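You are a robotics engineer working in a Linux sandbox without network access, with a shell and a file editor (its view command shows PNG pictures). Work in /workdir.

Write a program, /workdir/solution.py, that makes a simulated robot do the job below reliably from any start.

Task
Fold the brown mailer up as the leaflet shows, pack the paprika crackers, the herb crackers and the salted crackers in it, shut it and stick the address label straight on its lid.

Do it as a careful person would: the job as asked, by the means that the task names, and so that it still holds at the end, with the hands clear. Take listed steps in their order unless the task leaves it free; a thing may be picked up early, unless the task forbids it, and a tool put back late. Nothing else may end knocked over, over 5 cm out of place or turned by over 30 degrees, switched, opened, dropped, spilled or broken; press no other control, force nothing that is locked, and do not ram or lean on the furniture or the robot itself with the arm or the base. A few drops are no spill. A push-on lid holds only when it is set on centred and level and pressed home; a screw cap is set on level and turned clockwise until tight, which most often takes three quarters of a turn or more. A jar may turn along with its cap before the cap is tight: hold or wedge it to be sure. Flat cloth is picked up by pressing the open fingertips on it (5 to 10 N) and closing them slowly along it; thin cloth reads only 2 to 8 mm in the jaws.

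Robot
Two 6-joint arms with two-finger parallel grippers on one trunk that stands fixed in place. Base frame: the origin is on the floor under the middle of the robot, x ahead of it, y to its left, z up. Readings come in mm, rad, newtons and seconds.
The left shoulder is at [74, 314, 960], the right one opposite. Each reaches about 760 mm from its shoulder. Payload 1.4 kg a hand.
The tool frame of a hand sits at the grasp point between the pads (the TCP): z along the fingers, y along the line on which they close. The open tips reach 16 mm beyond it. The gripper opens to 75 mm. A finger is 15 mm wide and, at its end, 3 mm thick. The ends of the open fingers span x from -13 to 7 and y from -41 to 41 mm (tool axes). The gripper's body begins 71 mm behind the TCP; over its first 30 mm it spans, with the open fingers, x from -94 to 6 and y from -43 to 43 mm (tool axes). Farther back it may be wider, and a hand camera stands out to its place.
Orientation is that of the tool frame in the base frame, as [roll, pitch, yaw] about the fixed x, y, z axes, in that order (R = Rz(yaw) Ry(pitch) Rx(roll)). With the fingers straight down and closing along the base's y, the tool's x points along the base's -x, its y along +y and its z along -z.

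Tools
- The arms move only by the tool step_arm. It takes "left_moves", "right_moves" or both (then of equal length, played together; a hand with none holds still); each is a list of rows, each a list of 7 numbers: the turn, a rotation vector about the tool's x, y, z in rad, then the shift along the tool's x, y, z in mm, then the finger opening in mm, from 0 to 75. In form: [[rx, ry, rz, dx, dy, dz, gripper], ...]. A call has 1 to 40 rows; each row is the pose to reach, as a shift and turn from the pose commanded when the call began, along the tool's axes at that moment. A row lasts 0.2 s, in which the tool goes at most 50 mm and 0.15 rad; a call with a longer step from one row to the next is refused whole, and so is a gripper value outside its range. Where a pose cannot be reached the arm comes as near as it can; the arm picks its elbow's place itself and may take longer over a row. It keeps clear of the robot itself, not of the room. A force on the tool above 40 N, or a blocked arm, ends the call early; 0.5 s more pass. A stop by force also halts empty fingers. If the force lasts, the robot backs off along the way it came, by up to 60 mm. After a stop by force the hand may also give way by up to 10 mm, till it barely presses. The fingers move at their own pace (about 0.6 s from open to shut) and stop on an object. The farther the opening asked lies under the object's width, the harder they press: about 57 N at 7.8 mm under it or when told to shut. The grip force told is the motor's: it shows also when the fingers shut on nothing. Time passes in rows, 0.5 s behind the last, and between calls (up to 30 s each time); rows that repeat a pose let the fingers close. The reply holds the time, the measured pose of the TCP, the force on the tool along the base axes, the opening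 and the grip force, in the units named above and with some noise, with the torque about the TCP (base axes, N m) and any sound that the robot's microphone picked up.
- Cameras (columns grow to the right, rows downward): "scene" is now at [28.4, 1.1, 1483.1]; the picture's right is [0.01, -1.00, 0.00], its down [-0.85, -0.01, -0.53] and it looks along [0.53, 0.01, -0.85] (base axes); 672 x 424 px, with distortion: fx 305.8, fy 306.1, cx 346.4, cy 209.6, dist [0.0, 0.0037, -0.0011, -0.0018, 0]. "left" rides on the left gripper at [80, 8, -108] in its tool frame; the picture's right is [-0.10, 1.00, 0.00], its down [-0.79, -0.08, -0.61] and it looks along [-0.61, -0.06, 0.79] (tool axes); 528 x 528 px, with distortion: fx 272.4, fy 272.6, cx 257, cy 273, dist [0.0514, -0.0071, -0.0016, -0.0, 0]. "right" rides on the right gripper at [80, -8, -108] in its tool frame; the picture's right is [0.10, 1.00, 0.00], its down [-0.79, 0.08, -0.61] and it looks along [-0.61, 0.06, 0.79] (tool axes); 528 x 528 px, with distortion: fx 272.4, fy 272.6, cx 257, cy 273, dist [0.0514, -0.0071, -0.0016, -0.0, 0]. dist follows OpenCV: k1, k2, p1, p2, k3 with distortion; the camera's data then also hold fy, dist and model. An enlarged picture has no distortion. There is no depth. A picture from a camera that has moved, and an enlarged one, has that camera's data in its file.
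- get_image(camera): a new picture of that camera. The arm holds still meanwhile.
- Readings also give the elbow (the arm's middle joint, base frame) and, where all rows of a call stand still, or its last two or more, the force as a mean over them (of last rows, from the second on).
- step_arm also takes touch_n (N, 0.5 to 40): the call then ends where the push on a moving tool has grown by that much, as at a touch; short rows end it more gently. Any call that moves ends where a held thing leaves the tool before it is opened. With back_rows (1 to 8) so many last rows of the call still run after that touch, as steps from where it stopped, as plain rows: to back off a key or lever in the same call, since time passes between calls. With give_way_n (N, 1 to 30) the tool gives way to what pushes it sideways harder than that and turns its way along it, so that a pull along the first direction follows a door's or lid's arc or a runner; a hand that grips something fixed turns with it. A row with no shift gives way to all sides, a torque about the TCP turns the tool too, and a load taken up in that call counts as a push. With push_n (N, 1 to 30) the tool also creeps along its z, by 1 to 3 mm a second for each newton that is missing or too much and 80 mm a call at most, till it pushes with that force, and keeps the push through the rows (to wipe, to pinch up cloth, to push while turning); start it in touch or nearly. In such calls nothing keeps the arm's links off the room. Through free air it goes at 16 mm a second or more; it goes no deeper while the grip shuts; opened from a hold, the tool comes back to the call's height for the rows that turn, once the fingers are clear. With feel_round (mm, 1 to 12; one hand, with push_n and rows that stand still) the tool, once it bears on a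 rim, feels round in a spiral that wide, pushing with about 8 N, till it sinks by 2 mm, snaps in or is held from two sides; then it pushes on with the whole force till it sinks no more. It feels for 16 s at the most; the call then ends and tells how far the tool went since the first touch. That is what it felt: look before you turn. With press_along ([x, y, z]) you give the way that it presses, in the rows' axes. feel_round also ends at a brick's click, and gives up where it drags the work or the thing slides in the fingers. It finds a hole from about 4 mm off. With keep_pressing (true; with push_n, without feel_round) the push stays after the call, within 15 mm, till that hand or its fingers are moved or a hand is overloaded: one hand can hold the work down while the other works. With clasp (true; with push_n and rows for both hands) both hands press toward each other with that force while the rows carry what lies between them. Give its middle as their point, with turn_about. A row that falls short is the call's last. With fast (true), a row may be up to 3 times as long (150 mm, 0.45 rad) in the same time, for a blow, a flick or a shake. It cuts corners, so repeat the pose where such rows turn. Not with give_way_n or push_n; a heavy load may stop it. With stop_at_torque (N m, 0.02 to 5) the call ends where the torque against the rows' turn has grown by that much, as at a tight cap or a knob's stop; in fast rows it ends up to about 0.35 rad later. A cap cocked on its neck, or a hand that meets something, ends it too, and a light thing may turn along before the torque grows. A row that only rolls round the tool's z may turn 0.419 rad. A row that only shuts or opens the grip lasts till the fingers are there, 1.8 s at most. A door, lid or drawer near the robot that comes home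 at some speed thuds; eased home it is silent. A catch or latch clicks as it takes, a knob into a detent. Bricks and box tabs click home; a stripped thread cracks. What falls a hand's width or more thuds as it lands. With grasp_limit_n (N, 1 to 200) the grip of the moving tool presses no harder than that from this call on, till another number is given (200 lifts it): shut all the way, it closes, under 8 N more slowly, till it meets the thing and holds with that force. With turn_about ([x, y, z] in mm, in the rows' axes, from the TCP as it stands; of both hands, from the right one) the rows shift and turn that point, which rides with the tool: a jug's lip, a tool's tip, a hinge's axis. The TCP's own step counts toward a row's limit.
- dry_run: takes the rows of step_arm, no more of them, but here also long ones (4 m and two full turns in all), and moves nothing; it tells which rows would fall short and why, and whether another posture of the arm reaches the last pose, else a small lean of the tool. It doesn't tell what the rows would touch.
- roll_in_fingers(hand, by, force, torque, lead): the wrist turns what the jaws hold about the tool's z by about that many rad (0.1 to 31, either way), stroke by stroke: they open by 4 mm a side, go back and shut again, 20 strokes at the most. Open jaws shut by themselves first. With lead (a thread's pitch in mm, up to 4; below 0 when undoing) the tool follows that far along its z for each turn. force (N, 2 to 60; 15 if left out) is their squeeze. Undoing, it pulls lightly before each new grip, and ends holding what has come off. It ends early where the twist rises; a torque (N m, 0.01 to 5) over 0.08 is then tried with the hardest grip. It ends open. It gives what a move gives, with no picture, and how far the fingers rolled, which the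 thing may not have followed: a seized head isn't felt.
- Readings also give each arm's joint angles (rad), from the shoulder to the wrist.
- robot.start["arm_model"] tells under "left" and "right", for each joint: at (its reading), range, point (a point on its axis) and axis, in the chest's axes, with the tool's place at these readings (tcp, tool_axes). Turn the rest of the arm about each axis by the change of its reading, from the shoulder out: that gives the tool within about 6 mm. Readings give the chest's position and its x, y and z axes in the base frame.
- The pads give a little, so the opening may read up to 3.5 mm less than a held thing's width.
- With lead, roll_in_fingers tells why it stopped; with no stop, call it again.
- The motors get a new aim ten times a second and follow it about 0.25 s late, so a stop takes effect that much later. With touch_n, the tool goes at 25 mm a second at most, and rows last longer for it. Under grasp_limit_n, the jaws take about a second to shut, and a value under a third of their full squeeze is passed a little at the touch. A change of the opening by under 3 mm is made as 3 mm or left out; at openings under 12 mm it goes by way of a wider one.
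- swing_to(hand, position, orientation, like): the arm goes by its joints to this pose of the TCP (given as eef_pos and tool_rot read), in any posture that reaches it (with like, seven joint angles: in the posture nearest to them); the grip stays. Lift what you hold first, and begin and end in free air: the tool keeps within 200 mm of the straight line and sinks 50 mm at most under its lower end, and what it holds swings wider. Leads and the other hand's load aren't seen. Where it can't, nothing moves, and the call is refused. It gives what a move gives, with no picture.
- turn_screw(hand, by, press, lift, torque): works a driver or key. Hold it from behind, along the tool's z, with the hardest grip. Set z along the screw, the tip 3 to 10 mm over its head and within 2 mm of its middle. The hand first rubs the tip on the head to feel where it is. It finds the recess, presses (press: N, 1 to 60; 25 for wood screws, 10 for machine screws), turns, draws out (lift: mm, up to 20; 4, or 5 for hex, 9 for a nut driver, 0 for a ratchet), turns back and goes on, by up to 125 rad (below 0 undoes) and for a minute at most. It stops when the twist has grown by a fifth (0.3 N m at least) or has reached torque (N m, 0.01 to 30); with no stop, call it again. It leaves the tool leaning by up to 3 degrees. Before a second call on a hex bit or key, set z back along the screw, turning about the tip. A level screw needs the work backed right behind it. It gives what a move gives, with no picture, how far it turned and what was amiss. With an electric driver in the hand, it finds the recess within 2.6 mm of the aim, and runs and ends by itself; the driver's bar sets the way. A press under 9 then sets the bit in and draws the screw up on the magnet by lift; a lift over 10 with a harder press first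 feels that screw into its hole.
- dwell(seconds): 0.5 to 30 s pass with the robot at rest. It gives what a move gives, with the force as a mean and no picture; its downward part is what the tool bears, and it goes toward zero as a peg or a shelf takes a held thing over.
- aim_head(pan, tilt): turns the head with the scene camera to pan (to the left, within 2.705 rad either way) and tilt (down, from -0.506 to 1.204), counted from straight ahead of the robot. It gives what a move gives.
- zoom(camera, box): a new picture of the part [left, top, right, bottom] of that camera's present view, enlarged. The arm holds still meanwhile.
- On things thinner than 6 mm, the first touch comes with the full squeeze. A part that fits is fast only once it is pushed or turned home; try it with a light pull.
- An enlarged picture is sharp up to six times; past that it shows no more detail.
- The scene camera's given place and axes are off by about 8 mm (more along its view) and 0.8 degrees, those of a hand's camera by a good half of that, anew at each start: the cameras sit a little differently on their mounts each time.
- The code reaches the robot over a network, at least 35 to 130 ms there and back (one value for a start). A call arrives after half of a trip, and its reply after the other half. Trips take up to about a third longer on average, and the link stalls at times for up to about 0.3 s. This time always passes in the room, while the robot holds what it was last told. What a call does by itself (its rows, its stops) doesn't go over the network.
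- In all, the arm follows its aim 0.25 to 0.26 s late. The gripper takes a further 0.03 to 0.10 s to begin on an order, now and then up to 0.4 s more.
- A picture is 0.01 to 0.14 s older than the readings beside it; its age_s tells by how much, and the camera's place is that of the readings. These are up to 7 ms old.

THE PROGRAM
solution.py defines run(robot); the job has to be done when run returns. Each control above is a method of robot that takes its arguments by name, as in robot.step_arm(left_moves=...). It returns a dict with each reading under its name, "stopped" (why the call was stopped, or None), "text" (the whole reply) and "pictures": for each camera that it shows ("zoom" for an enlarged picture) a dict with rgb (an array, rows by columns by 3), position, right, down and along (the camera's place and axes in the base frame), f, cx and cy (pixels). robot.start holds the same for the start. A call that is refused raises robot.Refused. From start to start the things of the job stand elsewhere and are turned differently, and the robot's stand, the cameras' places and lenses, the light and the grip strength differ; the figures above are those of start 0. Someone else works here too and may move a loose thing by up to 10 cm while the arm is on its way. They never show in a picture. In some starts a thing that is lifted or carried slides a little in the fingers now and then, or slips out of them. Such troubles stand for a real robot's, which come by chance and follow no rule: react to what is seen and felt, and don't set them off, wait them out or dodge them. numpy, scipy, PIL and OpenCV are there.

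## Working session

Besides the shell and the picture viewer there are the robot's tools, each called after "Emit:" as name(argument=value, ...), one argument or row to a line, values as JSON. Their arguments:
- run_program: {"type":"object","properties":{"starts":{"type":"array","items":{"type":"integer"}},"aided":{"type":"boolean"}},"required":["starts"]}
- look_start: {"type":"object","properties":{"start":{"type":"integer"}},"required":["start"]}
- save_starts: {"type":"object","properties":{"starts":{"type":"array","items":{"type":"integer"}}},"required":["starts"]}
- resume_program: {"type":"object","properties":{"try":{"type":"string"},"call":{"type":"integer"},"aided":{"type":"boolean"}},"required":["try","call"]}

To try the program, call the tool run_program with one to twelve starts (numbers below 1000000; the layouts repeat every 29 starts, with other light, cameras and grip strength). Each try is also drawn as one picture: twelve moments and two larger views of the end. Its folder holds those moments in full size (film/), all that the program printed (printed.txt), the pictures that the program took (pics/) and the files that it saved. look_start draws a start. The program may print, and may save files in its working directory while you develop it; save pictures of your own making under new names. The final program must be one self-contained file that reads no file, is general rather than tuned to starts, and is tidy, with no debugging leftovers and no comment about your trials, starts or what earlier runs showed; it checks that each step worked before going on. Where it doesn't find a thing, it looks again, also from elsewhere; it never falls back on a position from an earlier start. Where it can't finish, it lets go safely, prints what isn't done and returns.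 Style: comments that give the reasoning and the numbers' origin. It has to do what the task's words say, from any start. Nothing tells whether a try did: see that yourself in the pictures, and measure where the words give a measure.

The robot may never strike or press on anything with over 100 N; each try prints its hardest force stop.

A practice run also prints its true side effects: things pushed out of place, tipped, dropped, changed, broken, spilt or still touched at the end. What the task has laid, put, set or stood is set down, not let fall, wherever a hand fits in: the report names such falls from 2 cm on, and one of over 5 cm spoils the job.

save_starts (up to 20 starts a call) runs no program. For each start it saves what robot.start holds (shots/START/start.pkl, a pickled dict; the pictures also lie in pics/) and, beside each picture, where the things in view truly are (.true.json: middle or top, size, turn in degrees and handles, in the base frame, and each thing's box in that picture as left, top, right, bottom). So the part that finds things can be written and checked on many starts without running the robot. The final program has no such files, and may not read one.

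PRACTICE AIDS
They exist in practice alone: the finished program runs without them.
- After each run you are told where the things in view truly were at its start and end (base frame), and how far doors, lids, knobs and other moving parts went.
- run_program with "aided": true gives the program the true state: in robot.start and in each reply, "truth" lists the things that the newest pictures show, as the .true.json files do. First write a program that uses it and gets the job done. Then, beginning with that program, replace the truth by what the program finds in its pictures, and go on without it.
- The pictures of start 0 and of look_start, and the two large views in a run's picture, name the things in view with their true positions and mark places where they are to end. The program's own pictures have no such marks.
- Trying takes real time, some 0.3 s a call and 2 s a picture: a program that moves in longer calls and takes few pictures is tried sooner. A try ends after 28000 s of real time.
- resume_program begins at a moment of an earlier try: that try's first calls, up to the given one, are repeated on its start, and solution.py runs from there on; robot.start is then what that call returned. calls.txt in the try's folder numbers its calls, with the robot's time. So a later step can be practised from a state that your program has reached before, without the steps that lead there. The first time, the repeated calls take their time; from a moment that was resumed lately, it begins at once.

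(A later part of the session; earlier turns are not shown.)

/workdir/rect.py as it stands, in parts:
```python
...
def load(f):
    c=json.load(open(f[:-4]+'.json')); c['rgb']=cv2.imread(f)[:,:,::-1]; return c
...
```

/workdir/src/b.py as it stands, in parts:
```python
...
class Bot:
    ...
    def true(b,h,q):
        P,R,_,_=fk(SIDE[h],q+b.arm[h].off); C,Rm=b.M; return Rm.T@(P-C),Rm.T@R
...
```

```bash
cd /workdir && cat src/b.py src/plan.py src/box.py; for f in e30 e21 e22 e24 e28; do echo "#### $f"; cat src/$f.py; done
```

```text
import pickle
from PIL import Image
LOG=open('log.txt','w')
def log(*a): print(*a,file=LOG,flush=True)
PLAY=np.radians([0.16,0.7,0.43,0.24,0.33,0.27]); KP=np.array([80,80,80,10,10,10.])
def at(P=None,R=None,g=None,F=(0,0,0),M=(0,0,0)): return (P,R,g,np.r_[F,M].astype(float))
class Arm:
    def __init__(a,name,off): a.name=name; a.s=SIDE[name]; a.off=np.array(off); a.g=75
    def sync(a,q): a.qc=q.copy(); a.qd=q.copy(); a.sg=np.zeros(6); a.W=np.zeros(6)
class Bot:
    """waypoints are at(tip, R, grip, force, moment) in the mailer frame (origin on the table)"""
    def __init__(b,robot,off,M):
        b.r=robot; b.last=robot.start; b.M=M; b.n=0; b.rec=[]; b.edge=285; b.truth=[]; b.ang={}
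        b.arm={h:Arm(h,off[h]) for h in off}
        for h,a in b.arm.items(): a.sync(b.q(h)); a.g=b.last[h+'_grip_width']
    def q(b,h):
        R=Rotation.from_euler('xyz',b.last[h+'_tool_rot']).as_matrix(); return ik(SIDE[h],b.last[h+'_eef_pos']+16*R[:,2],R)[0]
    def true(b,h,q):
        P,R,_,_=fk(SIDE[h],q+b.arm[h].off); C,Rm=b.M; return Rm.T@(P-C),Rm.T@R
    def pose(b,h): return b.true(h,b.q(h))
    def aim(b,h): return b.true(h,b.arm[h].qd)
    def solve(b,h,P,R):
        C,Rm=b.M; q,sl=ik(SIDE[h],C+Rm@P,Rm@R)
        if sl<0.01: raise RuntimeError(f'unreachable {h} {P} {np.degrees(q)}')
        return q-b.arm[h].off
    def path(b,h,way,v,w):
        a=b.arm[h]; P,R=b.aim(h); out=[]; g,q,sg,W,qc=a.g,a.qd,a.sg,a.W,a.qc
        for P1,R1,g1,W1 in way:
            P1=P if P1 is None else np.asarray(P1,float); R1=R if R1 is None else R1; g=g if g1 is None else g1
            rv=logr(R.T@R1); n=max(1,int(np.ceil(max(np.linalg.norm(P1-P)/v,np.linalg.norm(rv)/w,np.linalg.norm((W1-W)[:3])/5))))
            for k in range(1,n+1):
                q1=b.solve(h,P+(P1-P)*k/n,R@rodr(rv*k/n)); sg=np.clip(sg+(q1-q)/np.radians(0.08),-1,1); q=q1; Wk=W+(W1-W)*k/n
                p,r,pts,axs=fk(a.s,q); tau=np.cross(axs,p-pts)@(b.M[1]@Wk[:3])/1000+axs@(b.M[1]@Wk[3:])
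                c=q+PLAY*sg+tau/KP; out+=[(x,g,q,sg,Wk) for x in b.split(a,qc,c)]; qc=c
            P,R,W=P1,R1,W1
        return out
    def split(b,a,q0,q1):
        for m in range(1,80):
            qs=np.linspace(q0,q1,m+1); P,R,_,_=fk(a.s,qs); P=P-16*R[...,2]
            if np.linalg.norm(np.diff(P,axis=0),axis=1).max()<48 and np.linalg.norm(logr(np.swapaxes(R[:-1],1,2)@R[1:]),axis=1).max()<.145 and np.abs(q1-q0).max()/m<.25: return list(qs[1:])
    def swing(b,tag='',**to):
        ps={}
        for h,(P,R,g,_) in to.items():
            a=b.arm[h]; q=b.solve(h,np.asarray(P,float),R); sg=np.sign(q-a.qd)
            ps[h]=[(x,a.g if g is None else g,x-PLAY*sg,sg,np.zeros(6)) for x in b.split(a,a.qc,q+PLAY*sg)]
        return b.play(ps,tag)
    def resync(b,h):
        a=b.arm[h]; P,R,_,_=fk(a.s,a.qd)
        b.last=b.r.swing_to(hand=h,position=(P-16*R[:,2]).tolist(),orientation=Rotation.from_matrix(R).as_euler('xyz').tolist(),like=to_robot(a.s,a.qd).tolist()); b.n+=1; a.sync(a.qd); b.save()
    def go(b,left=None,right=None,v=35,w=0.11,tag='',**kw):
        return b.play({h:b.path(h,wy,v,w) for h,wy in (('left',left),('right',right)) if wy},tag,**kw)
    def check(b,ps,n):
        B={h:body(a.s,np.array([p[2] for p in ps[h]] if h in ps else [a.qd]*n)+a.off,a.g) for h,a in b.arm.items()}; o=[]
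        (C1,r1),(C2,r2)=B.values(); d=(np.linalg.norm(C1[:,:,None]-C2[:,None],axis=-1)-r1[:,None]-r2).min((1,2))
        if d.min()<12: o.append('ARMS %.0f@%d/%d'%(d.min(),d.argmin(),n))
        for h in ps:
            C,r=B[h]; d=boxgap(C,r,[0,0,500],[162,400,360]).min(1)
            if d.min()<5: o.append('BODY %.0f@%d/%d'%(d.min(),d.argmin(),n))
            far=np.minimum(np.linalg.norm(C-C[:,:1],axis=-1),np.linalg.norm(C-C[:,len(FINGER),None],axis=-1))>30; d=np.where(far,boxgap(C,r,[b.edge+400,0,700],[400,900,43]),99).min(1)
            if d.min()<2: o.append('TABLE %.0f@%d/%d'%(d.min(),d.argmin(),n))
            for k,(c,Rk,half) in b.things.items():
                d=boxgap((C-c)@Rk,r,0,half).min(1)
                if d.min()<8: o.append('THING %s %.0f@%d/%d'%(k,d.min(),d.argmin(),n))
            if getattr(b,'fake',0):
                P,R,_,_=fk(SIDE[h],np.array([p[2] for p in ps[h]])+b.arm[h].off); T=fold(b.ang)
                for k in PANELS:
                    pts=(CLOUD[k]@T[k][0].T+T[k][1])@b.M[1].T+b.M[0]; d=np.array([handgap(p,r,x[1],pts) for p,r,x in zip(P,R,ps[h])])
                    if d.min()<6: o.append('NEAR %s:%s %.0f@%d'%(h[0],k,d.min(),d.argmin()))
        return o
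    def play(b,ps,tag='',**kw):
        n=max(len(p) for p in ps.values())
        for h in ps: ps[h]+=[ps[h][-1]]*(n-len(ps[h]))
        warn=b.check(ps,n)
        for i in range(0,n,40):
            args={}
            for h,p in ps.items():
                a=b.arm[h]; P,R,_,_=fk(a.s,np.array([a.qc]+[x[0] for x in p[i:i+40]])); P=P-16*R[...,2]
                args[h+'_moves']=np.c_[logr(R[0].T@R[1:]),(P[1:]-P[0])@R[0],[x[1] for x in p[i:i+40]]].tolist()
            b.last=b.r.step_arm(**args,**kw); b.n+=1
            for h,p in ps.items(): a=b.arm[h]; a.qc,a.g,a.qd,a.sg,a.W=p[i:i+40][-1]
            short=[h for h in ps if any(k.startswith(h+' hand out of reach') for k in b.last)]
            if b.last['stopped'] or short:
                for h in (b.arm if b.last['stopped'] else short): b.arm[h].sync(b.q(h)); b.arm[h].stale=True
                break
        b.save()
        extra=[l[:150] for l in b.last['text'].split('\n') if l and not l.startswith(('left_','right_','time','chest','head','stops so','left joints','right joints','truth'))]
        I=lambda v: ','.join('%d'%x for x in np.round(v)); o=[]
        for h in ps:
            P,R=b.pose(h); q,r=b.true(h,ps[h][-1][2]); o+=[h[0].upper(),'e'+I(P-q),'F'+I(b.M[1].T@b.last[h+'_ft_force']),'g%.1f'%b.last[h+'_grip_width']]
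        c=b.note(b.last)
        if tag or extra or warn: log(b.n,tag,*o,'|',*c,*extra,*warn)
        return b.last
    def note(b,r,show=True):
        b.truth=r.get('truth') or b.truth; o=[]; b.shown=getattr(b,'shown',{})
        for t in r.get('truth',[]):
            if 'now' in t: k=''.join(w[0] for w in t['name'].split()[2:]); b.ang[k]=t['now']; v=np.array([t['now']]); tol=2.5
            elif t['name']=='brown mailer': k='box'; v=np.r_[b.M[1].T@(np.array(t['centre'])-b.M[0]),t['yaw']+90,t['tilt']]; tol=2.5
            else: continue
            if show and np.abs(v-b.shown.get(k,0)).max()>tol: b.shown[k]=v; o.append(k+'='+','.join('%d'%x for x in np.round(v)))
        return sorted(o)
    def save(b):
        b.rec.append((b.n,pickle.dumps(dict(arm={h:a.__dict__ for h,a in b.arm.items()},M=b.M,ang=getattr(b,'ang',{})))))
        pickle.dump(b.rec,open('rec.pkl','wb'))
    def resume(b,run,n):
        b.rec=[r for r in pickle.load(open(f'/workdir/runs/{run}/rec.pkl','rb')) if r[0]<=n]; d=pickle.loads(b.rec[-1][1])
        for h in b.arm: b.arm[h].__dict__.update(d['arm'][h])
        b.M=d['M']; b.ang=d['ang']; b.n=n; log(*b.note(b.r.start))
    def place(b,x,y,yaw): b.M=(np.array([x,y,740.]),rot(Z,yaw))
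    def rebase(b):
        t=[t for t in b.truth if t['name']=='brown mailer']
        if t: b.place(*t[0]['centre'][:2],t[0]['yaw']+90); log(b.n,'rebase',b.M[0][:2],t[0]['yaw']+90)
        b.save()
    def look(b,tag='',cam='scene',c=(30,0,40),half=200):
        if cam=='scene':
            u=b.scene.proj(b.M[0]+b.M[1]@np.array(c,float)); k=half*0.36
            r=b.r.zoom(camera='scene',box=[float(x) for x in (u[0]-k,u[1]-k*.63,u[0]+k,u[1]+k*.63)])
        else: r=b.r.get_image(camera=cam)
        b.n+=1; (tag!='obs') and Image.fromarray(list(r['pictures'].values())[0]['rgb']).save(f'v{b.n:03d}_{tag}.png'); b.note(r,False); b.save()
def bot5(robot):
    o={'left':[0.04,0.8,-0.9,2.54,2.48,-0.27],'right':[-0.68,-1.21,1.89,-2.36,-2.12,-1.33]}
    b=Bot(robot,{h:np.radians(o[h])*[-s,1,1,1,s,-s] for h,s in SIDE.items()},(np.array([450,-120,740.]),rot(Z,0)))
    b.scene=View(pickle.load(open('/workdir/shots/5/start.pkl','rb'))['pictures']['scene'])
    b.things=dict(tray=(np.array([419,238,752.]),rot(Z,2),np.array([85,130,12])),feeder=(np.array([485,-450,777.]),rot(Z,0),np.array([70,75,45])),label=(np.array([442,-450,815.]),rot(Z,0),np.array([40,30,3])),leaflet=(np.array([860,-120,840.]),rot(Z,0),np.array([60,150,100]))); b.edge=280
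    return b
def wallax(e,th):
    t=np.radians(th); return np.array([e*56.5,0,1.4]),np.array([e*np.cos(t),0,np.sin(t)]),np.array([-e*np.sin(t),0,np.cos(t)])
def earpose(e,th,be,psi,var,s=1,h=24,a=18,back=0,side=0):
    o,r,n=wallax(e,th); be,p=np.radians([be,psi]); E=np.cos(be)*Y*s+np.sin(be)*n; m=-np.sin(be)*Y*s+np.cos(be)*n
    z=-(np.cos(p)*E+np.sin(p)*r); x=var*(np.cos(p)*r-np.sin(p)*E)
    return o+s*94.8*Y+h*r+a*E-back*z+side*m, np.stack([x,np.cross(z,x),z],-1)
def wallpose(e,th,y,lean,h=28,back=0,side=0,var=1):
    o,r,n=wallax(e,th); p=np.radians(lean); z=-(np.cos(p)*r+np.sin(p)*Y)
    return o+y*Y+h*r-back*z+side*n, frame(z,var*n)
def ori(az,tilt,spin): return rot(Z,az)@rot(Y,tilt)@rot(Z,spin-az)@DOWN
def moved(w,R,o=0*Z,t=0): return (o+R@(w[0]-o)+t,R@w[1],*w[2:])
def other(h): return 'left' if h=='right' else 'right'
G=np.array([(a,t,sp) for t in (0,20,35,45,55) for a in (range(-180,180,20) if t else [0]) for sp in range(-180,180,20)],float)
RG=ori(*G.T)
NF=len(FINGER); KEY=np.r_[0,5,10,20,23,NF+np.array([0,5,10,20,23]),2*NF:2*NF+len(PALM)+9]
def roomgap(b,s,q,g,table=True):
    B,r=body(s,q,g); tips=np.minimum(np.linalg.norm(B-B[...,:1,:],axis=-1),np.linalg.norm(B-B[...,NF,None,:],axis=-1))<35
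    c=np.minimum(np.where(tips|(not table),99,boxgap(B,r,[b.edge+400,0,700],[400,900,43])),boxgap(B,r,[0,0,500],[162,400,360]))
    for C,R,half in b.things.values(): c=np.minimum(c,boxgap((B-C)@R,r,0,half))
    return c.min(-1),B,r
def armgap(b,h,B,r,w=None):
    o=b.arm[other(h)]; C,rc=body(o.s,(o.qd+o.off) if w is None else w,o.g)
    return (np.linalg.norm(B[...,KEY,None,:]-C[...,None,KEY,:],axis=-1)-r[KEY,None]-rc[KEY]).min((-1,-2))-10
def gap(b,h,q,g,pts):
    s=SIDE[h]; c,B,r=roomgap(b,s,q,g); P,R,_,_=fk(s,q); pts=pts@b.M[1].T+b.M[0]; d=np.linalg.norm(B[...,-9:,None,:]-pts[::5],axis=-1).min(-1)-r[-9:]
    return np.min([c,armgap(b,h,B,r),handgap(P,R,g,pts),d.min(-1)],0)
def reach(b,h,P,R): return ik(SIDE[h],P@b.M[1].T+b.M[0],b.M[1]@R)
def route(b,h,stations,Rs=RG,names=G,pref=0,want=12):
    turn=np.degrees(np.arccos(np.clip((Rs.reshape(-1,9)@Rs.reshape(-1,9).T-1)/2,-1,1))); turn=(turn**2/100+turn/10).astype(np.float32); cl=[]
    for P,g,pts in stations:
        q,sl=reach(b,h,np.broadcast_to(P(Rs) if callable(P) else P,(len(Rs),3)),Rs); ok=sl>.12; c=np.full(len(Rs),-50.); c[ok]=gap(b,h,q[ok],g,pts); cl.append(c)
    cost=[np.maximum(0,want-c)**2+pref for c in cl]; tot=cost[0]; back=[]
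    for c in cost[1:]: t=tot[:,None]+turn; back.append(t.argmin(0)); tot=t.min(0)+c
    i=[tot.argmin()]
    for k in back[::-1]: i.append(k[i[-1]])
    i=i[::-1]; log('route',int(tot.min()),*['/'.join('%d'%x for x in names[j])+':%d'%c[j] for j,c in zip(i,cl)])
    return Rs[i]
def parkq(s): return ik(s,np.array([270,s*330,1010.]),rot(Y,-15)@DOWN)[0]
def move(b,h,w=None,tag=''):
    a=b.arm[h]; s=a.s; q0=a.qd+a.off; q1=parkq(s) if w is None else b.solve(h,np.asarray(w[0],float),w[1])+a.off; g=a.g if w is None or w[2] is None else w[2]
    N=[q0,q1,parkq(s)]
    for q in (q0,q1):
        P,R,_,_=fk(s,q); k,sl=ik(s,P+np.array([50*Z,-60*R[:,2],120*Z-30*R[:,2],60*Z+70*s*Y,90*Z-70*X,200*Z-60*X]),R); N+=list(k[sl>.05])
    N=np.array(N); i,j=np.triu_indices(len(N),1); t=np.linspace(0,1,14)[:,None]; Q=N[i,None]*(1-t)+N[j,None]*t
    L=np.linalg.norm(np.diff(fk(s,Q)[0],axis=1),axis=-1).sum(1)+60*np.abs(N[i]-N[j]).max(1); pts=cloud(b.ang)
    c=np.array([gap(b,h,x,max(g,a.g),pts) for x in Q]); D=np.zeros((len(N),len(N))); D[i,j]=20+L*(1+(np.maximum(0,25-c)**2).mean(1)/15+50*(c[:,1:-1].min(1)<3))
    pre=dijkstra(D,directed=False,indices=1,return_predecessors=True)[1]; k=0; rows=[]; qc=a.qc; q=a.qd; worst=99
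    while k!=1:
        worst=min(worst,c[(i==min(k,pre[k]))&(j==max(k,pre[k]))][0,1:-1].min())
        k=pre[k]; sg=np.sign(N[k]-a.off-q); q=N[k]-a.off; rows+=[(x,a.g if pre[k]!=1 and k!=1 else g,x-PLAY*sg,sg,np.zeros(6)) for x in b.split(a,qc,q+PLAY*sg)]; qc=q+PLAY*sg
    if worst<8: log('MOVE',h,tag,'gap %.0f'%worst)
    b.play({h:rows},tag)
    if getattr(a,'stale',False): b.resync(h); a.stale=False
def best_place(b,poses,ang,yaws,xs=range(320,441,20),dys=(-60,-40,-20,0,20,40,60),want=20,pairs=()):
    C=np.array([(x,b.M[0][1]+dy,a) for x in xs for dy in dys for a in yaws],float); O=np.c_[C[:,:2],0*C[:,0]+740]; Rz=rot(Z,C[:,2]); K={'way':np.linalg.norm(O-b.M[0],axis=1)*.05+.3*np.abs(C[:,2]-np.mean(yaws))}
    Qs=[]
    for k,(h,(P,R,g,_)) in enumerate(poses):
        q,sl=ik(SIDE[h],O+Rz@P,Rz@R); c,B,r=roomgap(b,SIDE[h],q,g,False); K['gap%d'%k]=np.maximum(0,want-c)**2*.3; K['ik%d'%k]=np.maximum(0,.3-sl)**2*3000+1e3*(sl<.05); Qs.append(B[:,KEY])
    for i,j in pairs: K['arms%d%d'%(i,j)]=np.maximum(0,25-(np.linalg.norm(Qs[i][:,:,None]-Qs[j][:,None],axis=-1)-r[KEY,None]-r[KEY]).min((1,2)))**2*.3
    pts=O[:,None]+cloud(ang)[::2]@np.swapaxes(Rz,1,2)
    for n,(c,R,half) in b.things.items(): K[n]=np.maximum(0,15-boxgap((pts-c)@R,0,0,half).min(1))**2*3
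    front=O[:,0]-56.5*np.abs(Rz[:,0,0])-98*np.abs(Rz[:,0,1]); K['edge']=np.maximum(0,b.edge+5-front)**2
    k=sum(K.values()).argmin(); log('place',C[k],*['%s=%d'%(n,v[k]) for n,v in K.items() if v[k]>3]); return C[k]
def observe(b,**hint):
    b.look('obs'); b.rebase()
def _rect(x0,x1,y0,y1): return [(x0,y0),(x1,y0),(x1,y1),(x0,y1)]
PANELS={'base':(None,None,None,_rect(-56.5,56.5,-98.2,98.2)),
 'fw':('base',(-56.5,0),(-1,0),[(-56.5,95.5),(-114,95.5),(-114,10.5),(-108.6,9),(-104.9,5.2),(-103.5,0),(-104.9,-5.2),(-108.6,-9),(-114,-10.5),(-114,-95.5),(-56.5,-95.5)]),
 'bw':('base',(56.5,0),(1,0),_rect(56.5,114.5,-95.5,95.5)),
 'l':('bw',(114.5,0),(1,0),_rect(114.5,223.7,-87.7,87.7)),
 'tf':('l',(223.7,0),(1,0),[(223.7,-82.2),(254.5,-82.2),(262.5,-80.6),(269.3,-76),(273.9,-69.2),(275.5,-61),(275.5,61),(273.9,69.2),(269.3,76),(262.5,80.6),(254.5,82.2),(223.7,82.2)])}
for _n,_s in (('l',1),('r',-1)):
    _m=lambda pts,e=1:[(e*x,_s*y) for x,y in pts][::e*_s]
    for _w,_e in (('f',-1),('b',1)):
        PANELS[_n+_w+'e']=(_w+'w',(0,_s*94.8),(0,_s),_m([(59.3,94.8),(112,94.8),(110.3,123.4),(96.3,147.7),(62.8,147.7),(59.3,144.5)],_e))
    PANELS[_n+'ow']=('base',(0,_s*98.2),(0,_s),_m(_rect(-58,58,98.2,156.3)))
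    PANELS[_n+'wt']=(_n+'ow',(0,_s*156.3),(0,_s),_m(_rect(-54,54,156.3,163)))
    PANELS[_n+'iw']=(_n+'wt',(0,_s*163),(0,_s),_m([(-53.5,163),(53.5,163),(50.8,219.6),(40.5,219.6),(38.5,222.5),(20,222.5),(18,219.6),(-18,219.6),(-20,222.5),(-38.5,222.5),(-40.5,219.6),(-50.8,219.6)]))
    PANELS[_n+'lw']=('l',(0,_s*86),(0,_s),_m([(117,86),(217.2,86),(200.3,136.1),(163.5,136.1),(147.8,126.4),(131.3,113.3),(123.5,105),(117,96)]))
def fold(ang):
    """panel -> (R, t) taking flat mid-plane points (x, y, 0) to the mailer frame"""
    T={'base':(np.eye(3),1.4*Z)}
    for k,(par,h,d,_) in PANELS.items():
        if par:
            R0,t0=T[par]; h=np.array([*h,0.]); R=rot([d[1],-d[0],0],ang.get(k,0.)); T[k]=(R0@R,t0+R0@(h-R@h))
    return T
def _cloud(poly,step=7):
    poly=np.array(poly); P=[np.linspace(a,b,int(np.linalg.norm(b-a)/step)+1,endpoint=False) for a,b in zip(poly,np.roll(poly,-1,0))]
    lo,hi=poly.min(0),poly.max(0); c=poly.astype(np.float32)
    P.append(np.array([(x,y) for x in np.arange(lo[0]+7,hi[0]-3,14) for y in np.arange(lo[1]+7,hi[1]-3,14) if cv2.pointPolygonTest(c,(x,y),False)>0]).reshape(-1,2))
    P=np.vstack(P); return np.c_[P,0*P[:,0]]
CLOUD={k:_cloud(v[3]) for k,v in PANELS.items()}
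def cloud(ang,skip=()):
    return np.vstack([CLOUD[k]@R.T+t for k,(R,t) in fold(ang).items() if k not in skip])
def handgap(P,R,g,pts):
    """distance (roughly) from points to the hand whose finger tips' middle is at P"""
    L=((pts-P[...,None,:])@R).astype(np.float32); x,y,z=L[...,0],np.abs(L[...,1]),L[...,2]; t=y-g/2; mx=lambda *a: np.max(np.broadcast_arrays(*a),0)
    low=mx(-t,z,-46-z,x-7,(-x-6)*.746+z*.665,(t-3)*.98+z*.2)
    high=mx(-t,z+46,-87-z,x-7,-x-95,(-x-47)*.5+(z+46)*.867,t-25,(t-13)*.9+(z+46)*.43)
    rail=mx(x-7,-x-95,y-46,z+87,-104-z); motor=mx(np.hypot(x+44,y)-30,z+104,-215-z)
    cam=mx(np.abs(x-80)-15,y-22,np.abs(z+124)-16); stem=mx(x-70,-x-15,y-9,np.abs(z+136)-8)
    return np.min([low,high,rail,motor,cam,stem],0).min(-1)
#### e30
def wingpose(h,th,be,g=0,back=0,l=0,f=0,m=0,down=0,psi=15):
    w=on(h,h[0]+'lw',{'bw':th,'l':l,h[0]+'lw':be},56,100,90-psi,g,back); return at(*w[:3],f*wallax(1,th)[2]-down*Z,-m*Y)
def raise_back(b,h):
    o=other(h); s=SIDE[h]; C,Rm=b.M; E=Rm.T@[b.edge-C[0],0,0]; tip=lambda w,a: moved(w,rot(Rm.T@Y,-a),E)
    R=rot(Y,22)@rot(X,s*15)@rot(Z,s*90)@DOWN; S=lambda a,up=0: at(tip(at([-98,-s*30,2.8],R),a)[0]+up*Z,R,0,[0,0,-1.2*(a>0)])
    W=lambda *a,**k: wingpose(h,*a,**k); hinge=wallax(1,0)[0]; front=np.array([-114,0,0.])
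    move(b,h,tip(W(0,28,60,back=60),22)); move(b,o,S(0,40)); b.go(**{o:[S(0,8)]},v=15); b.go(**{o:[S(0),S(11),S(21)]},v=5,tag='seesaw')
    b.go(**{h:[tip(W(0,28,60),22)]+[tip(W(0,28),22)]*4},v=20,tag='grip'); need(b,h,1.5,4); b.look('grip',half=260)
    b.go(**{o:[S(15,15),S(0,60)]},v=20,tag='off')
    H=np.array([0,-s*25,3.]); RH=rot(Y,-18)@rot(X,s*25)@rot(Z,s*90)@DOWN; up=lambda w,p: moved(w,rot(Y,-p),front)
    H2=np.array([-12,-s*178,3.]); R2=rot(X,s*22)@rot(Z,s*90)@DOWN
    CR=((60,25),(88,10),(110,-3),(132,-12)); F=lambda p,**k: moved(holdpose(o,20,y=60,lean=38,side=-12,**k),rot(Y,p),hinge)
    to=best_place(b,[(h,up(W(0,28),15))]+[(h,W(*x)) for x in ((35,28),(24,28))+CR]+[(o,F(36,g=56,back=60)),(o,F(36)),(o,at(H2,R2,64))],dict(bw=20),range(-20,21,5)); P,R=b.aim(o); P=b.M[0]+b.M[1]@P; b.place(*to)
    b.go(**{h:[up(W(0,28),15)],o:[at(b.M[1].T@(P-b.M[0])+40*Z),at(H+80*Z,RH)]},v=20,tag='carry'); b.look('carry',half=260)
    b.go(**{o:[at(H+38*Z)]},v=15)
    b.go(**{o:[at(up(at(H,RH),p)[0],F=[0,0,-f]) for p,f in ((12,1),(8,3),(4,4),(0,5),(0,9),(0,13))],h:[up(W(th,28,f=f,m=.08*f),p) for p,th,f in ((15,0,0),(10,10,1),(5,21,1),(0,33,1))]},v=10,tag='hold'); b.look('hold',half=260)
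    def K(th,be,f=1.4,g=24,y=70,u=66):
        w=W(th,be); c,r,n=wallax(1,th); return at(c+(58+u)*r+s*y*Y+(g/2-1.4-(y-86)*0)*n,w[1],g,f*n)
    observe(b); b.go(**{h:[K(36,22,y=88),K(38,18)]},v=12,tag='loose'); b.look('loose',half=260)
    b.go(**{h:[K(60,14),K(90,8)]},tag='88'); b.look('88',half=260); b.go(**{h:[K(65,15,.5),K(42,22,0)]},tag='back')
    b.go(**{o:[at(b.aim(o)[0]),at(H+20*Z),at(H2+20*Z,R2,64),at(H2+8*Z)]},tag='shift'); b.go(**{o:press(H2,15)},v=4,tag='hold')
    b.go(**{h:[K(65,15,.7,u=72),K(90,5,u=76),K(115,-3,u=76),K(139,-8,u=76)]},tag='top'); b.look('top',half=260)
    b.go(**{h:[K(115,-3,.7),K(90,8,.3),K(60,20,0,36,y=105)]},tag='back'); b.go(**{o:[at(H2),at(H2+50*Z,g=56)]},v=20,tag='off'); observe(b)
    t0=b.ang['bw'] if not getattr(b,'fake',0) else 62
    b.go(**{h:[W(t0,20,36)]+[W(t0,20)]*3},tag='grip'); need(b,h,1.5,4); b.go(**{o:[at(H2+[-60,0,120])]})
    b.go(**{h:[W(*x,down=1) for x in ((45,25),(t0-39,28))]},tag='tipped'); b.look('tipped',half=260)
    b.play({o:b.path(o,[at(*b.aim(o),56)],35,.1)}); b.swing(**{o:F(36,g=56,back=60)}); b.go(**{o:[F(36,g=56)]},v=20); b.look('fork',half=260); b.go(**{o:[F(36)]*4},tag='grip'); need(b,o,1.5,4)
    b.go(**{h:[W(t0-39,28,24)]*2+[W(t0-39,28,24,back=70)]},v=25,tag='loose'); b.ang.update(bw=24); move(b,h); b.ang.update(bw=62)
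def raise_front(b,h,y=60,lean=38,top=134):
    hinge=wallax(1,0)[0]; W=lambda p,th,**k: moved(holdpose(h,th,y=y,lean=lean,**k),rot(Y,p),hinge); H=lambda th,**k: W(0,th,**k)
    b.go(**{h:[W(p,th,M=[0,.2,0]) for p,th in ((30,30),(20,45),(10,62),(0,80))]},v=20,tag='lower'); b.look('lower',half=260)
    carry(b,h,best_place(b,[(h,H(th)) for th in (80,110,top)],dict(fw=80,bw=62),range(-50,51,5)))
    b.go(**{h:[H(th,F=[0,0,-2.5],M=[0,.2,0]) for th in np.linspace(90,top,5)]},tag='crank'); b.look('crank',half=260)
    b.go(**{h:[H(th) for th in np.linspace(top,76,5)[1:]]},tag='back'); b.go(**{h:[H(76,g=30)]*3},tag='open'); b.look('end',half=260)
def run(robot):
    b=bot5(robot); b.resume('075_start5',7)
    raise_back(b,'left'); raise_front(b,'right'); log(b.ang)
#### e21
def run(robot):
    b=bot5(robot); b.resume('060_start5',115)
    b.go(left=[at(F=[0,0,0])]); move(b,'right'); carry(b,'left',(378,-15,0)); observe(b)
    lift_flap(b,'right'); b.go(left=[holdpose('left',85)]); carry(b,'left',(350,-62,-5)); let_go(b,'left'); move(b,'left'); observe(b)
    take_lid(b,'right'); observe(b); twist_over(b,'left'); seat(b,'left')
    anchor(b,'left'); let_go(b,'right',80,60); move(b,'right'); carry(b,'left',(370,0,0)); bear(b,'left'); observe(b)
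    roll2(b,'right'); seat(b,'right'); move(b,'right'); observe(b); log(b.ang)
#### e22
def label(robot):
    b=bot5(robot); b.place(450,-120,0); h='right'; move(b,h); move(b,'left'); b.note(b.r.get_image(camera='scene')); b.n+=1
    c,Rc=find(b,'address'); Rc=Rc@rot(Z,90); R=Rc@rot(Y,30)@frame(X,Z); P=c+Rc@[-25,0,0]; del b.things['label']; b.things['feeder']=(np.array([492,-450,777.]),rot(Z,0),np.array([60,60,37]))
    def see(tag,c):
        b.look(tag,c=c,half=90); log('  ',[(t['centre'],t['yaw'],t['tilt'],t['foot_top_z']) for t in b.truth if 'label' in t['name']])
    see('a',c); move(b,h,at(P-50*R[:,2],R,30)); b.go(right=[at(P)],v=10,tag='in'); see('in',c); b.look('in',cam=h)
    b.go(right=[at(g=0)]*4,tag='grip'); see('grip',c); b.look('grip',cam=h)
    b.go(right=[at(P+[-3,0,12]),at(P+[-5,0,30])],v=5,tag='peel'); see('peel',c); b.look('peel',cam=h)
    b.go(right=[at(P+[-5,0,90])],v=15,tag='up'); see('up',c+[0,0,70]); b.look('up',cam=h)
    R=rot(Y,30)@frame(X,Z); Q=np.array([-5,-20,3.]); move(b,h,at(Q+[5,0,70],R)); b.look('over',cam=h); see('over',Q+[25,0,40])
    b.go(right=[at(Q+[8,0,36])],v=8,tag='36'); see('36',Q+[25,0,0])
    b.go(right=[at(Q+[4,0,20]),at(Q+[1,0,6])],v=4,tag='6'); see('6',Q+[25,0,0]); b.look('6',cam=h)
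    RL=rot(X,-50)@rot(Y,-5)@rot(Z,-90)@DOWN; T=Q+[46,14,0]
    move(b,'left',at(T+[0,20,50],RL,0)); b.go(left=[at(T+10*Z)],v=15); b.go(left=press(T,10),v=3,tag='press'); b.look('press',cam=h)
    b.go(right=[at(g=8)]*3,tag='open'); b.look('open',cam=h); b.go(right=[at(Q+[-10,0,8])],v=4,tag='-10'); b.look('m10',cam=h); b.go(right=[at(Q+[-35,0,12])],v=5,tag='-35'); b.look('m35',cam=h)
    b.go(left=[at(T),at(T+[0,20,60])],v=10); b.look('end',cam=h); move(b,'left'); move(b,h); see('end',Q+[25,0,0])
def run(robot):
    if robot.start['time']<100 and not os.environ.get('A'): return label(robot)
    b=bot5(robot); b.resume('063_start5',182); P=lambda z: np.array([-5,-94,z])
    b.go(right=[at(P(14))]*3,left=[at(F=[0,0,-5])],v=3,tag='rest'); b.go(right=[at(g=14)]*2+[at(g=36)]*2+[at(P(85))],tag='open'); top(b,'right'); move(b,'right')
    b.go(left=[at(F=[0,0,0])]); carry(b,'left',(372,-55,-3)); b.go(left=[at(g=36)]*3+[sidepose(1,90,36)]); b.ang.update(fw=88,bw=88,low=90,row=90,lwt=90,rwt=90,liw=90,riw=90,lfe=90,lbe=90,rfe=90,rbe=90); move(b,'left'); observe(b)
    for name,y in (('salted',0),('herb',-49),('paprika',49)): pack(b,name,y)
    move(b,'left'); observe(b); b.look('packed',half=130); b.go(left=[at(g=20)],grasp_limit_n=200)
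    take_lid(b,'right'); observe(b)
    sweep(b,'left','tf',(260,25),170,36,near=(0,10,45)); sweep(b,'left','llw',(178,121),105,35,top=165)
    take_wall(b,'left',y=30,lean=25,hh=36); let_go(b,'right',80,60); bear(b,'left'); move(b,'right'); observe(b)
    sweep(b,'right','rlw',(178,-121),105,35,top=170); let_go(b,'left',70); move(b,'left'); observe(b); b.look('wings',half=150)
    shut(b,'right',var=1); move(b,'right'); observe(b); log(b.ang)
import os
#### e24
def run(robot):
    b=bot5(robot); b.resume('068_start5',250); b.ang.update(tf=37,l=0,llw=60,rlw=170)
    D=lambda h,y,g=36,f=0,l=0,**k: on(h,'l',{'l':l},50,y,74,g,off=g/2-8.5 if g>17 else 0,F=[0,-SIDE[h]*f,0],**k)
    w=D('right',64,0); b.go(right=[at(w[0]+[0,-10,0],w[1],0,[0,0,-6])]*3,left=[D('left',140,36)],v=15,tag='back'); observe(b)
    b.go(left=[D('left',140),D('left',112,f=1),D('left',85,f=3.5),D('left',60,f=3)],v=12,tag='die')
    b.go(left=[D('left',60,18,f=1)]*2+[D('left',60,0)]*3,tag='squeeze'); b.ang.update(llw=170); b.look('squeeze',half=150); need(b,'left',3.5,20)
    b.place(400,-10,0); b.go(left=[D('left',60,0)],right=[D('right',60,0)],v=15); observe(b)
    tuck(b,'right',D,var=1,lean=15); move(b,'left'); move(b,'right'); observe(b); log(b.ang)
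#### e28
def run(robot):
    b=bot5(robot); b.resume('072_start5',274); h='right'; o='left'
    P,R=b.aim(h); b.go(right=[at(P-60*R[:,2],R,60)],left=[at(F=[0,0,-4])],v=15,tag='back'); move(b,h)
    w=moved(at(*b.aim(o)),rot(Y,35),np.array([56.5,0,59.4])); P,R=w[:2]
    b.go(left=[w]); b.go(left=[at(P-12*X,g=36)]*3+[at(P-12*X-90*R[:,2])],v=15,tag='out'); b.ang.update(l=27,tf=55,llw=103); move(b,o); observe(b); log(b.ang)
    knee(b,h); move(b,h); move(b,o); b.look('end',half=150); log(b.ang)
```

```bash
cd /workdir && ls runs | tail -40 | tr '\n' ' '; echo; cut -c1-210 runs/063_start5/log.txt | tail -75; cut -c1-200 runs/066_start5/log.txt | head -40
```

```text
051_start5 052_start5 053_start5 054_start5 055_start5 056_start5 057_start5 058_start5 059_start5 060_start5 061_start5 062_start5 063_start5 064_start5 065_start5 066_start5 067_start5 068_start5 069_start5 070_start5 071_start5 072_start5 073_start5 074_start5 075_start5 076_start5 077_start5 078_start5 079_start0 079_start1 079_start10 079_start13 079_start14 079_start2 079_start3 079_start4 079_start5 079_start6 079_start7 079_start8 
fw=84 lbe=79 lfe=72 low=26 rbe=75 rfe=72
118 carried L e2,-3,4 F1,-1,0 g2.5 | box=1,-2,3,0,1
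119 rebase [379. -17.] 0.0
121 roll L e2,-2,4 F1,-1,0 g2.6 | box=0,7,10,1,5 fw=80 low=37
122 under R e-2,-1,-2 F1,-1,-1 g0.0 | THING feeder 1@4/10
123 35 L e3,-3,2 F-1,3,9 g2.5 R e3,-5,-3 F2,-1,-1 g0.0 | box=4,1,2,2,0 fw=84 lfe=76 low=32 riw=10 row=22 rwt=11
124 90 R e0,-2,-3 F1,-1,1 g0.0 | rbe=89 rfe=89 riw=6 row=89 rwt=8
125 back R e-2,-1,-1 F-2,1,0 g0.0 | rfe=79 riw=1 row=41 rwt=2
127 carried L e9,3,6 F-2,4,3 g2.5 | box=17,8,3,-2,1 lfe=73 rbe=75
130 rebase [368. -56.] -2.0
133 lid R e-1,1,4 F0,-1,2 g2.1 | box=24,48,5,-6,2 bw=68 l=8 rlw=-4
134 upright R e0,-1,-7 F1,0,5 g2.0 | box=0,42,3,-5,1 bw=86 l=4 rbe=79
135 rebase [369. -14.] -5.0
137  L e3,-2,2 F2,1,-1 g0.0 | THING tray 3@2/5
138 90 L e4,2,2 F0,0,0 g55.8 | box=-4,-2,3,-3,1 lbe=89 lfe=89 liw=4 low=88 lwt=4 rlw=0
139 60 L e0,0,0 F0,1,3 g72.9 | fw=74 lfe=99 liw=16 low=90 lwt=61
140 push L e2,8,-4 F-1,1,1 g51.0 | box=11,5,3,-11,1 fw=83 lfe=90 liw=13 lwt=71 rlw=-8 row=29
141 flat L e6,9,-1 F-2,2,2 g46.0 | box=14,5,3,-13,1 liw=16 lwt=86
142 round L e-9,4,-5 F-2,0,2 g60.1 | box=8,4,3,-10,1 lwt=91
143 down L e-1,5,1 F-1,0,3 g34.8 | liw=52 lwt=94 rbe=76 row=25 THING tray 3@5/6
144 close L e-1,4,2 F-1,1,4 g25.4 | liw=66 THING tray 8@2/3
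145 shut L e0,6,4 F-3,4,7 g9.1 | liw=110 lwt=70 THING tray 8@0/8
    84.9 86.4 90.4 69.9 110.2 N 51.7
147 7 L e-1,5,4 F-2,2,1 g9.4 |
    84.9 86.4 90.3 70.4 109.7 N 16.7
149 drag12 L e-4,5,3 F-2,2,18 g9.4 | liw=106 lwt=74
    84.9 86.4 90.3 74.3 105.9 N 17.1
151 drag16 L e-4,6,4 F-2,1,23 g9.4 | liw=101 lwt=80 heard: click, click
    85.0 86.4 90.3 79.8 100.6 N 17.2
153 drag20 L e-8,8,1 F-2,2,26 g9.6 |
    85.1 86.4 90.3 79.8 100.6 N 18.3
155 rest L e-2,5,3 F-1,1,0 g9.4 |
156 open L e2,0,4 F0,0,-2 g36.5 | box=7,1,2,-9,0
    85.5 86.4 89.6 79.5 99.6 N 0.0
159 press L e-4,1,-4 F0,-1,18 g0.0 | fw=86 liw=86 lwt=95
160 off L e1,-2,6 F0,0,0 g0.0 |
    86.1 86.4 89.5 93.7 85.6 N 35.3
163 anchor L e1,1,1 F0,0,3 g8.8 | THING tray 2@3/9
166 carried L e2,-1,3 F2,-1,-1 g8.8 | box=5,-4,3,-1,1 THING tray 8@1/2
167 bear L e0,0,0 F2,-1,7 g8.8 | THING tray 8@0/4
168 rebase [376.  -4.] -1.0
171 90 R e-2,-2,-2 F1,-2,2 g55.8 | rbe=89 rfe=89 row=88
172 flat R e-3,-6,-5 F-2,-2,3 g55.9 | riw=12 row=90 rwt=99
173 down R e0,3,1 F-1,-1,4 g37.1 | riw=43
174 close R e1,2,1 F0,1,6 g25.7 | riw=60
    86.9 87.8 90.3 98.5 60.0 N 5.0
176 shut R e2,1,5 F-1,-1,7 g8.5 | box=0,4,1,0,0 riw=108 rwt=72
    86.9 87.8 90.0 72.2 108.0 N 52.1
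178 7 R e2,2,3 F0,0,1 g9.1 |
    86.9 87.8 89.9 72.5 107.7 N 13.3
180 drag12 R e1,1,4 F-3,-1,18 g9.2 | riw=99 rwt=81 heard: click, click
    86.9 87.8 90.2 81.2 99.2 N 13.6
182 drag16 R e0,0,2 F-1,0,20 g9.4 |
    86.9 87.8 90.1 81.3 99.1 N 14.1
184 drag20 R e-1,0,0 F0,-1,21 g9.4 | right hand out of reach, approached as far as the arm can: row 1 (row 1: the arm would meet the robot's body; short by 7.0 mm and 0.017 rad)
    86.9 87.8 90.0 82.3 98.1 N 14.8
186 rest R e0,-1,-6 F1,0,13 g9.1 |
187 open R e-36,-19,-46 F0,2,-2 g36.3 | box=-6,-4,5,-2,2
    86.9 87.8 89.6 83.0 97.1 N 0.8
190 press R e-69,-8,-31 F-4,8,30 g16.8 | box=-10,-5,3,-10,1
191 off R e-64,-14,-51 F-4,5,-3 g17.0 | box=-14,-18,10,-10,4 liw=88 lwt=92
    89.1 87.8 89.5 95.1 85.4 N 52.3
195 rebase [ 384. -187.] -12.0
{'fw': 89.1, 'bw': 87.8, 'riw': 84.1, 'rfe': 89.5, 'rwt': 95.2, 'row': 89.4, 'rlw': -0.9, 'rbe': 89.5, 'l': 1.3, 'tf': -0.0, 'lfe': 89.5, 'low': 89.5, 'lwt': 92.2, 'lbe': 89.5, 'liw': 88.3, 'llw': 0.4}
lwt=93 rbe=90 rfe=90 riw=86 row=90 rwt=93
229 take wall L e0,-1,3 F0,-1,0 g2.6 | box=4,-2,6,-2,4
230 carried L e-1,-2,4 F1,-1,-2 g2.6 | box=1,-5,5,0,3
233 rebase [400. -10.] 0.0
236 hold L e0,-1,4 F0,-1,0 g0.0 R e-4,0,-5 F1,0,9 g2.2 | box=-4,0,2,0,0
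237 pull L e2,-2,8 F5,0,1 g0.0 R e-3,-1,-5 F-5,-3,11 g2.2 | box=-7,-2,2,2,1 l=3 tf=31
   [-24.3  24.8] [-1.6 -1.4  0. ]
238 90 L e9,-2,17 F3,0,5 g0.0 R e-5,0,-5 F-4,-3,11 g2.2 | tf=44
   [-19.7  11.5] [-3.2 -0.2  0. ]
239 160 L e26,-5,39 F0,0,4 g0.0 | tf=51
   [14.1  2.1] [-2.7 -0.2  0. ]
240 off L e7,-3,14 F2,-1,0 g0.0 R e-6,1,-5 F-1,0,1 g30.2 | box=-40,1,2,20,0 l=9 tf=36
MOVE left  gap 5
242 grip L e2,-1,5 F0,-1,0 g0.0 R e-1,0,-3 F-1,0,0 g0.0 |
243 twist L e-2,4,-7 F0,0,1 g0.0 R e-5,-3,-13 F0,-1,-1 g0.0 | box=-54,-54,1,42,0 tf=23
244 back L e1,-4,5 F1,0,0 g24.1 R e0,1,1 F1,1,-1 g24.1 |
245 die L e-1,-7,9 F0,1,0 g36.0 R e-4,5,1 F0,0,0 g36.0 | box=-46,-43,1,52,0
246 squeeze L e2,-2,5 F-1,0,0 g0.0 R e-2,2,-1 F-1,0,0 g0.0 |
247 leave R e-1,0,-2 F0,0,0 g30.0 |
249 lower L e-5,4,-18 F0,-1,2 g0.0 |
MOVE right  gap 4
251 V R e-9,-4,-8 F2,0,0 g41.5 | box=-12,-71,30,69,31
253 out L e5,-1,6 F0,-1,-2 g16.0 |
254 in R e-7,-2,-8 F0,0,0 g33.5 | box=-13,-73,28,69,28
256 shut R e14,1,20 F2,-3,21 g73.8 | box=-45,-72,25,60,25 l=-8
258 off R e-1,-1,-1 F-1,-1,0 g75.0 | box=-55,-74,27,60,27 l=-2
262 rebase [352. -84.] 53.0
{'fw': 89.5, 'bw': 88.6, 'riw': 87.2, 'rfe': 89.5, 'rwt': 92.1, 'row': 89.5, 'rlw': -1.2, 'rbe': 89.5, 'l': -1.6, 'tf': 21.5, 'lfe': 89.5, 'low': 89.6, 'lwt': 93.8, 'lbe': 89.5, 'liw': 85.4, 'llw': -0
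```

```bash
cd /workdir && cat > t7.py <<'E'
import json,glob,numpy as np
for s in range(15):
    f=glob.glob(f'shots/{s}/pics/*scene*.true.json')
    if not f: print(s,'none',glob.glob(f'shots/{s}/*')); continue
    T=json.load(open(f[0])); T=T if isinstance(T,list) else T.get('things',T)
    print(s,*['%s(%d,%d,%d)'%(t['name'][:4],*t['centre'][:2],t['yaw']) for t in T if 'crackers' in t['name'] or 'tray' in t['name']])
E
python3 t7.py; cut -c1-220 runs/078_start5/log.txt; cut -c1-220 runs/074_start5/log.txt;  cut -c1-220 runs/072_start5/log.txt
```

```text
0 papr(433,319,-85) herb(508,321,-92) salt(582,324,-86) orde(508,321,-88)
1 papr(403,325,-85) herb(478,328,-92) salt(553,331,-86)
2 papr(440,447,-80) herb(515,456,-87) salt(589,466,-81)
3 papr(390,270,-87) herb(465,270,-94) salt(540,270,-88) orde(465,270,-90)
4 papr(432,415,-94) herb(506,406,-101) salt(581,396,-95) orde(506,406,-97)
5 papr(415,313,-174) herb(419,238,179) salt(422,163,-175)
6 papr(440,420,-87) herb(515,420,-94) salt(590,420,-88)
7 papr(516,245,-95) herb(590,234,-102) salt(665,224,-96)
8 papr(393,271,-102) herb(465,251,-109) salt(538,231,-103)
9 papr(422,346,-94) herb(497,337,-101) salt(571,328,-95) orde(497,337,-97)
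10 papr(340,320,-87) herb(415,320,-94) salt(490,320,-88)
11 papr(462,305,-102) herb(535,285,-109) salt(607,266,-103)
12 papr(512,366,-86) herb(587,367,-93) salt(662,368,-87)
13 papr(448,245,-90) herb(523,241,-97) salt(598,237,-91)
14 papr(636,407,75) herb(565,431,68) salt(494,455,74)

11 seesaw R e-1,-1,-2 F-1,0,1 g0.0 | box=-6,0,18,-2,24
12 grip L e-1,0,-1 F-1,0,0 g2.1 | box=-9,-1,17,-3,24 fw=-3 llw=28
14 off R e2,0,0 F0,1,0 g0.0 | box=-10,-1,18,-2,21
place [ 360. -139.    5.] way=3 ik7=89 ik8=89 ik9=11
15 carry L e-7,1,-3 F-3,0,0 g2.1 R e-1,1,-2 F1,0,-1 g0.0 | box=-20,1,27,4,13 llw=22 rfe=3
18 hold L e1,0,-7 F2,-1,0 g2.1 R e-7,-1,0 F-7,-1,26 g0.0 | box=-9,0,1,4,0 bw=23 fw=1 l=8 llw=29
20 rebase [ 351. -140.] 4.0
21 loose L e9,14,-11 F-1,4,0 g24.4 | box=4,-1,1,2,0 bw=27 llw=23
23 88 L e4,6,-5 F2,0,-1 g24.3 | bw=87 llw=13
25 back L e1,1,-2 F-1,-1,0 g24.1 | bw=47 l=2
26 shift R e-1,-1,-1 F0,0,1 g63.4 |
27 hold R e-2,-1,0 F1,0,17 g63.4 |
28 top L e6,1,2 F1,2,2 g24.3 | box=-15,1,2,7,0 l=7
30 back L e1,1,-1 F-2,0,1 g36.1 | bw=60 l=0 llw=5
31 off R e0,-2,0 F0,0,-1 g56.6 | rlw=8
32 rebase [ 336. -140.] 7.0
33 grip L e-2,1,-3 F1,-1,1 g2.1 | box=1,-3,2,9,0 llw=18
35 tipped L e-1,1,-2 F-3,1,1 g2.1 | box=14,-8,33,8,33 bw=54 llw=28
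box=0,-1,1,7,0 bw=91 fw=90 l=55 liw=86 llw=172 low=90 lwt=93 rfe=90 riw=87 rlw=102 row=90 rwt=92 tf=106
275 back L e8,4,-2 F1,1,3 g6.4 R e-1,1,-2 F1,0,0 g60.1 | tf=55
278 out L e3,-1,4 F0,1,0 g36.3 | box=-11,-12,1,1,0 l=24 llw=104
280 rebase [419. -25.] 1.0
{'fw': 89.5, 'bw': 90.1, 'riw': 86.9, 'rfe': 89.5, 'rwt': 92.4, 'row': 89.5, 'rlw': 102.4, 'rbe': 89.5, 'l': 24.1, 'tf': 54.9, 'lfe': 89.5, 'low': 89.5, 'lwt': 92.8, 'lbe': 89.5, 'liw': 86.5, 'llw': 103.5}
283 down R e-3,-2,-4 F2,1,1 g57.2 | l=56 tf=62
MOVE left  gap 3
287 fold L e-5,-2,4 F4,0,0 g0.0 R e1,-4,1 F-4,1,2 g41.9 | tf=110
289 in L e-4,-3,4 F3,1,-1 g0.0 R e5,-4,4 F-4,-1,4 g35.6 | l=66 tf=116
291 shut L e4,-2,6 F-1,0,0 g0.0 R e-1,-3,-3 F0,-1,9 g75.0 | box=-13,-1,1,1,0 l=91 lfe=90 tf=88
293 off R e0,-1,0 F0,0,0 g74.9 |
{'fw': 89.2, 'bw': 91.2, 'riw': 86.9, 'rfe': 89.5, 'rwt': 92.4, 'row': 89.5, 'rlw': 102.4, 'rbe': 89.5, 'l': 91.2, 'tf': 88.4, 'lfe': 89.5, 'low': 89.5, 'lwt': 92.7, 'lbe': 89.5, 'liw': 86.6, 'llw': 103.2}
box=0,-1,1,7,0 bw=91 fw=90 l=54 liw=86 llw=172 low=90 lwt=93 rfe=90 riw=87 rlw=102 row=90 rwt=92 tf=95
273 V3 L e8,4,-4 F2,1,4 g6.5 R e-7,-3,5 F-3,-1,8 g37.1 | tf=106
```

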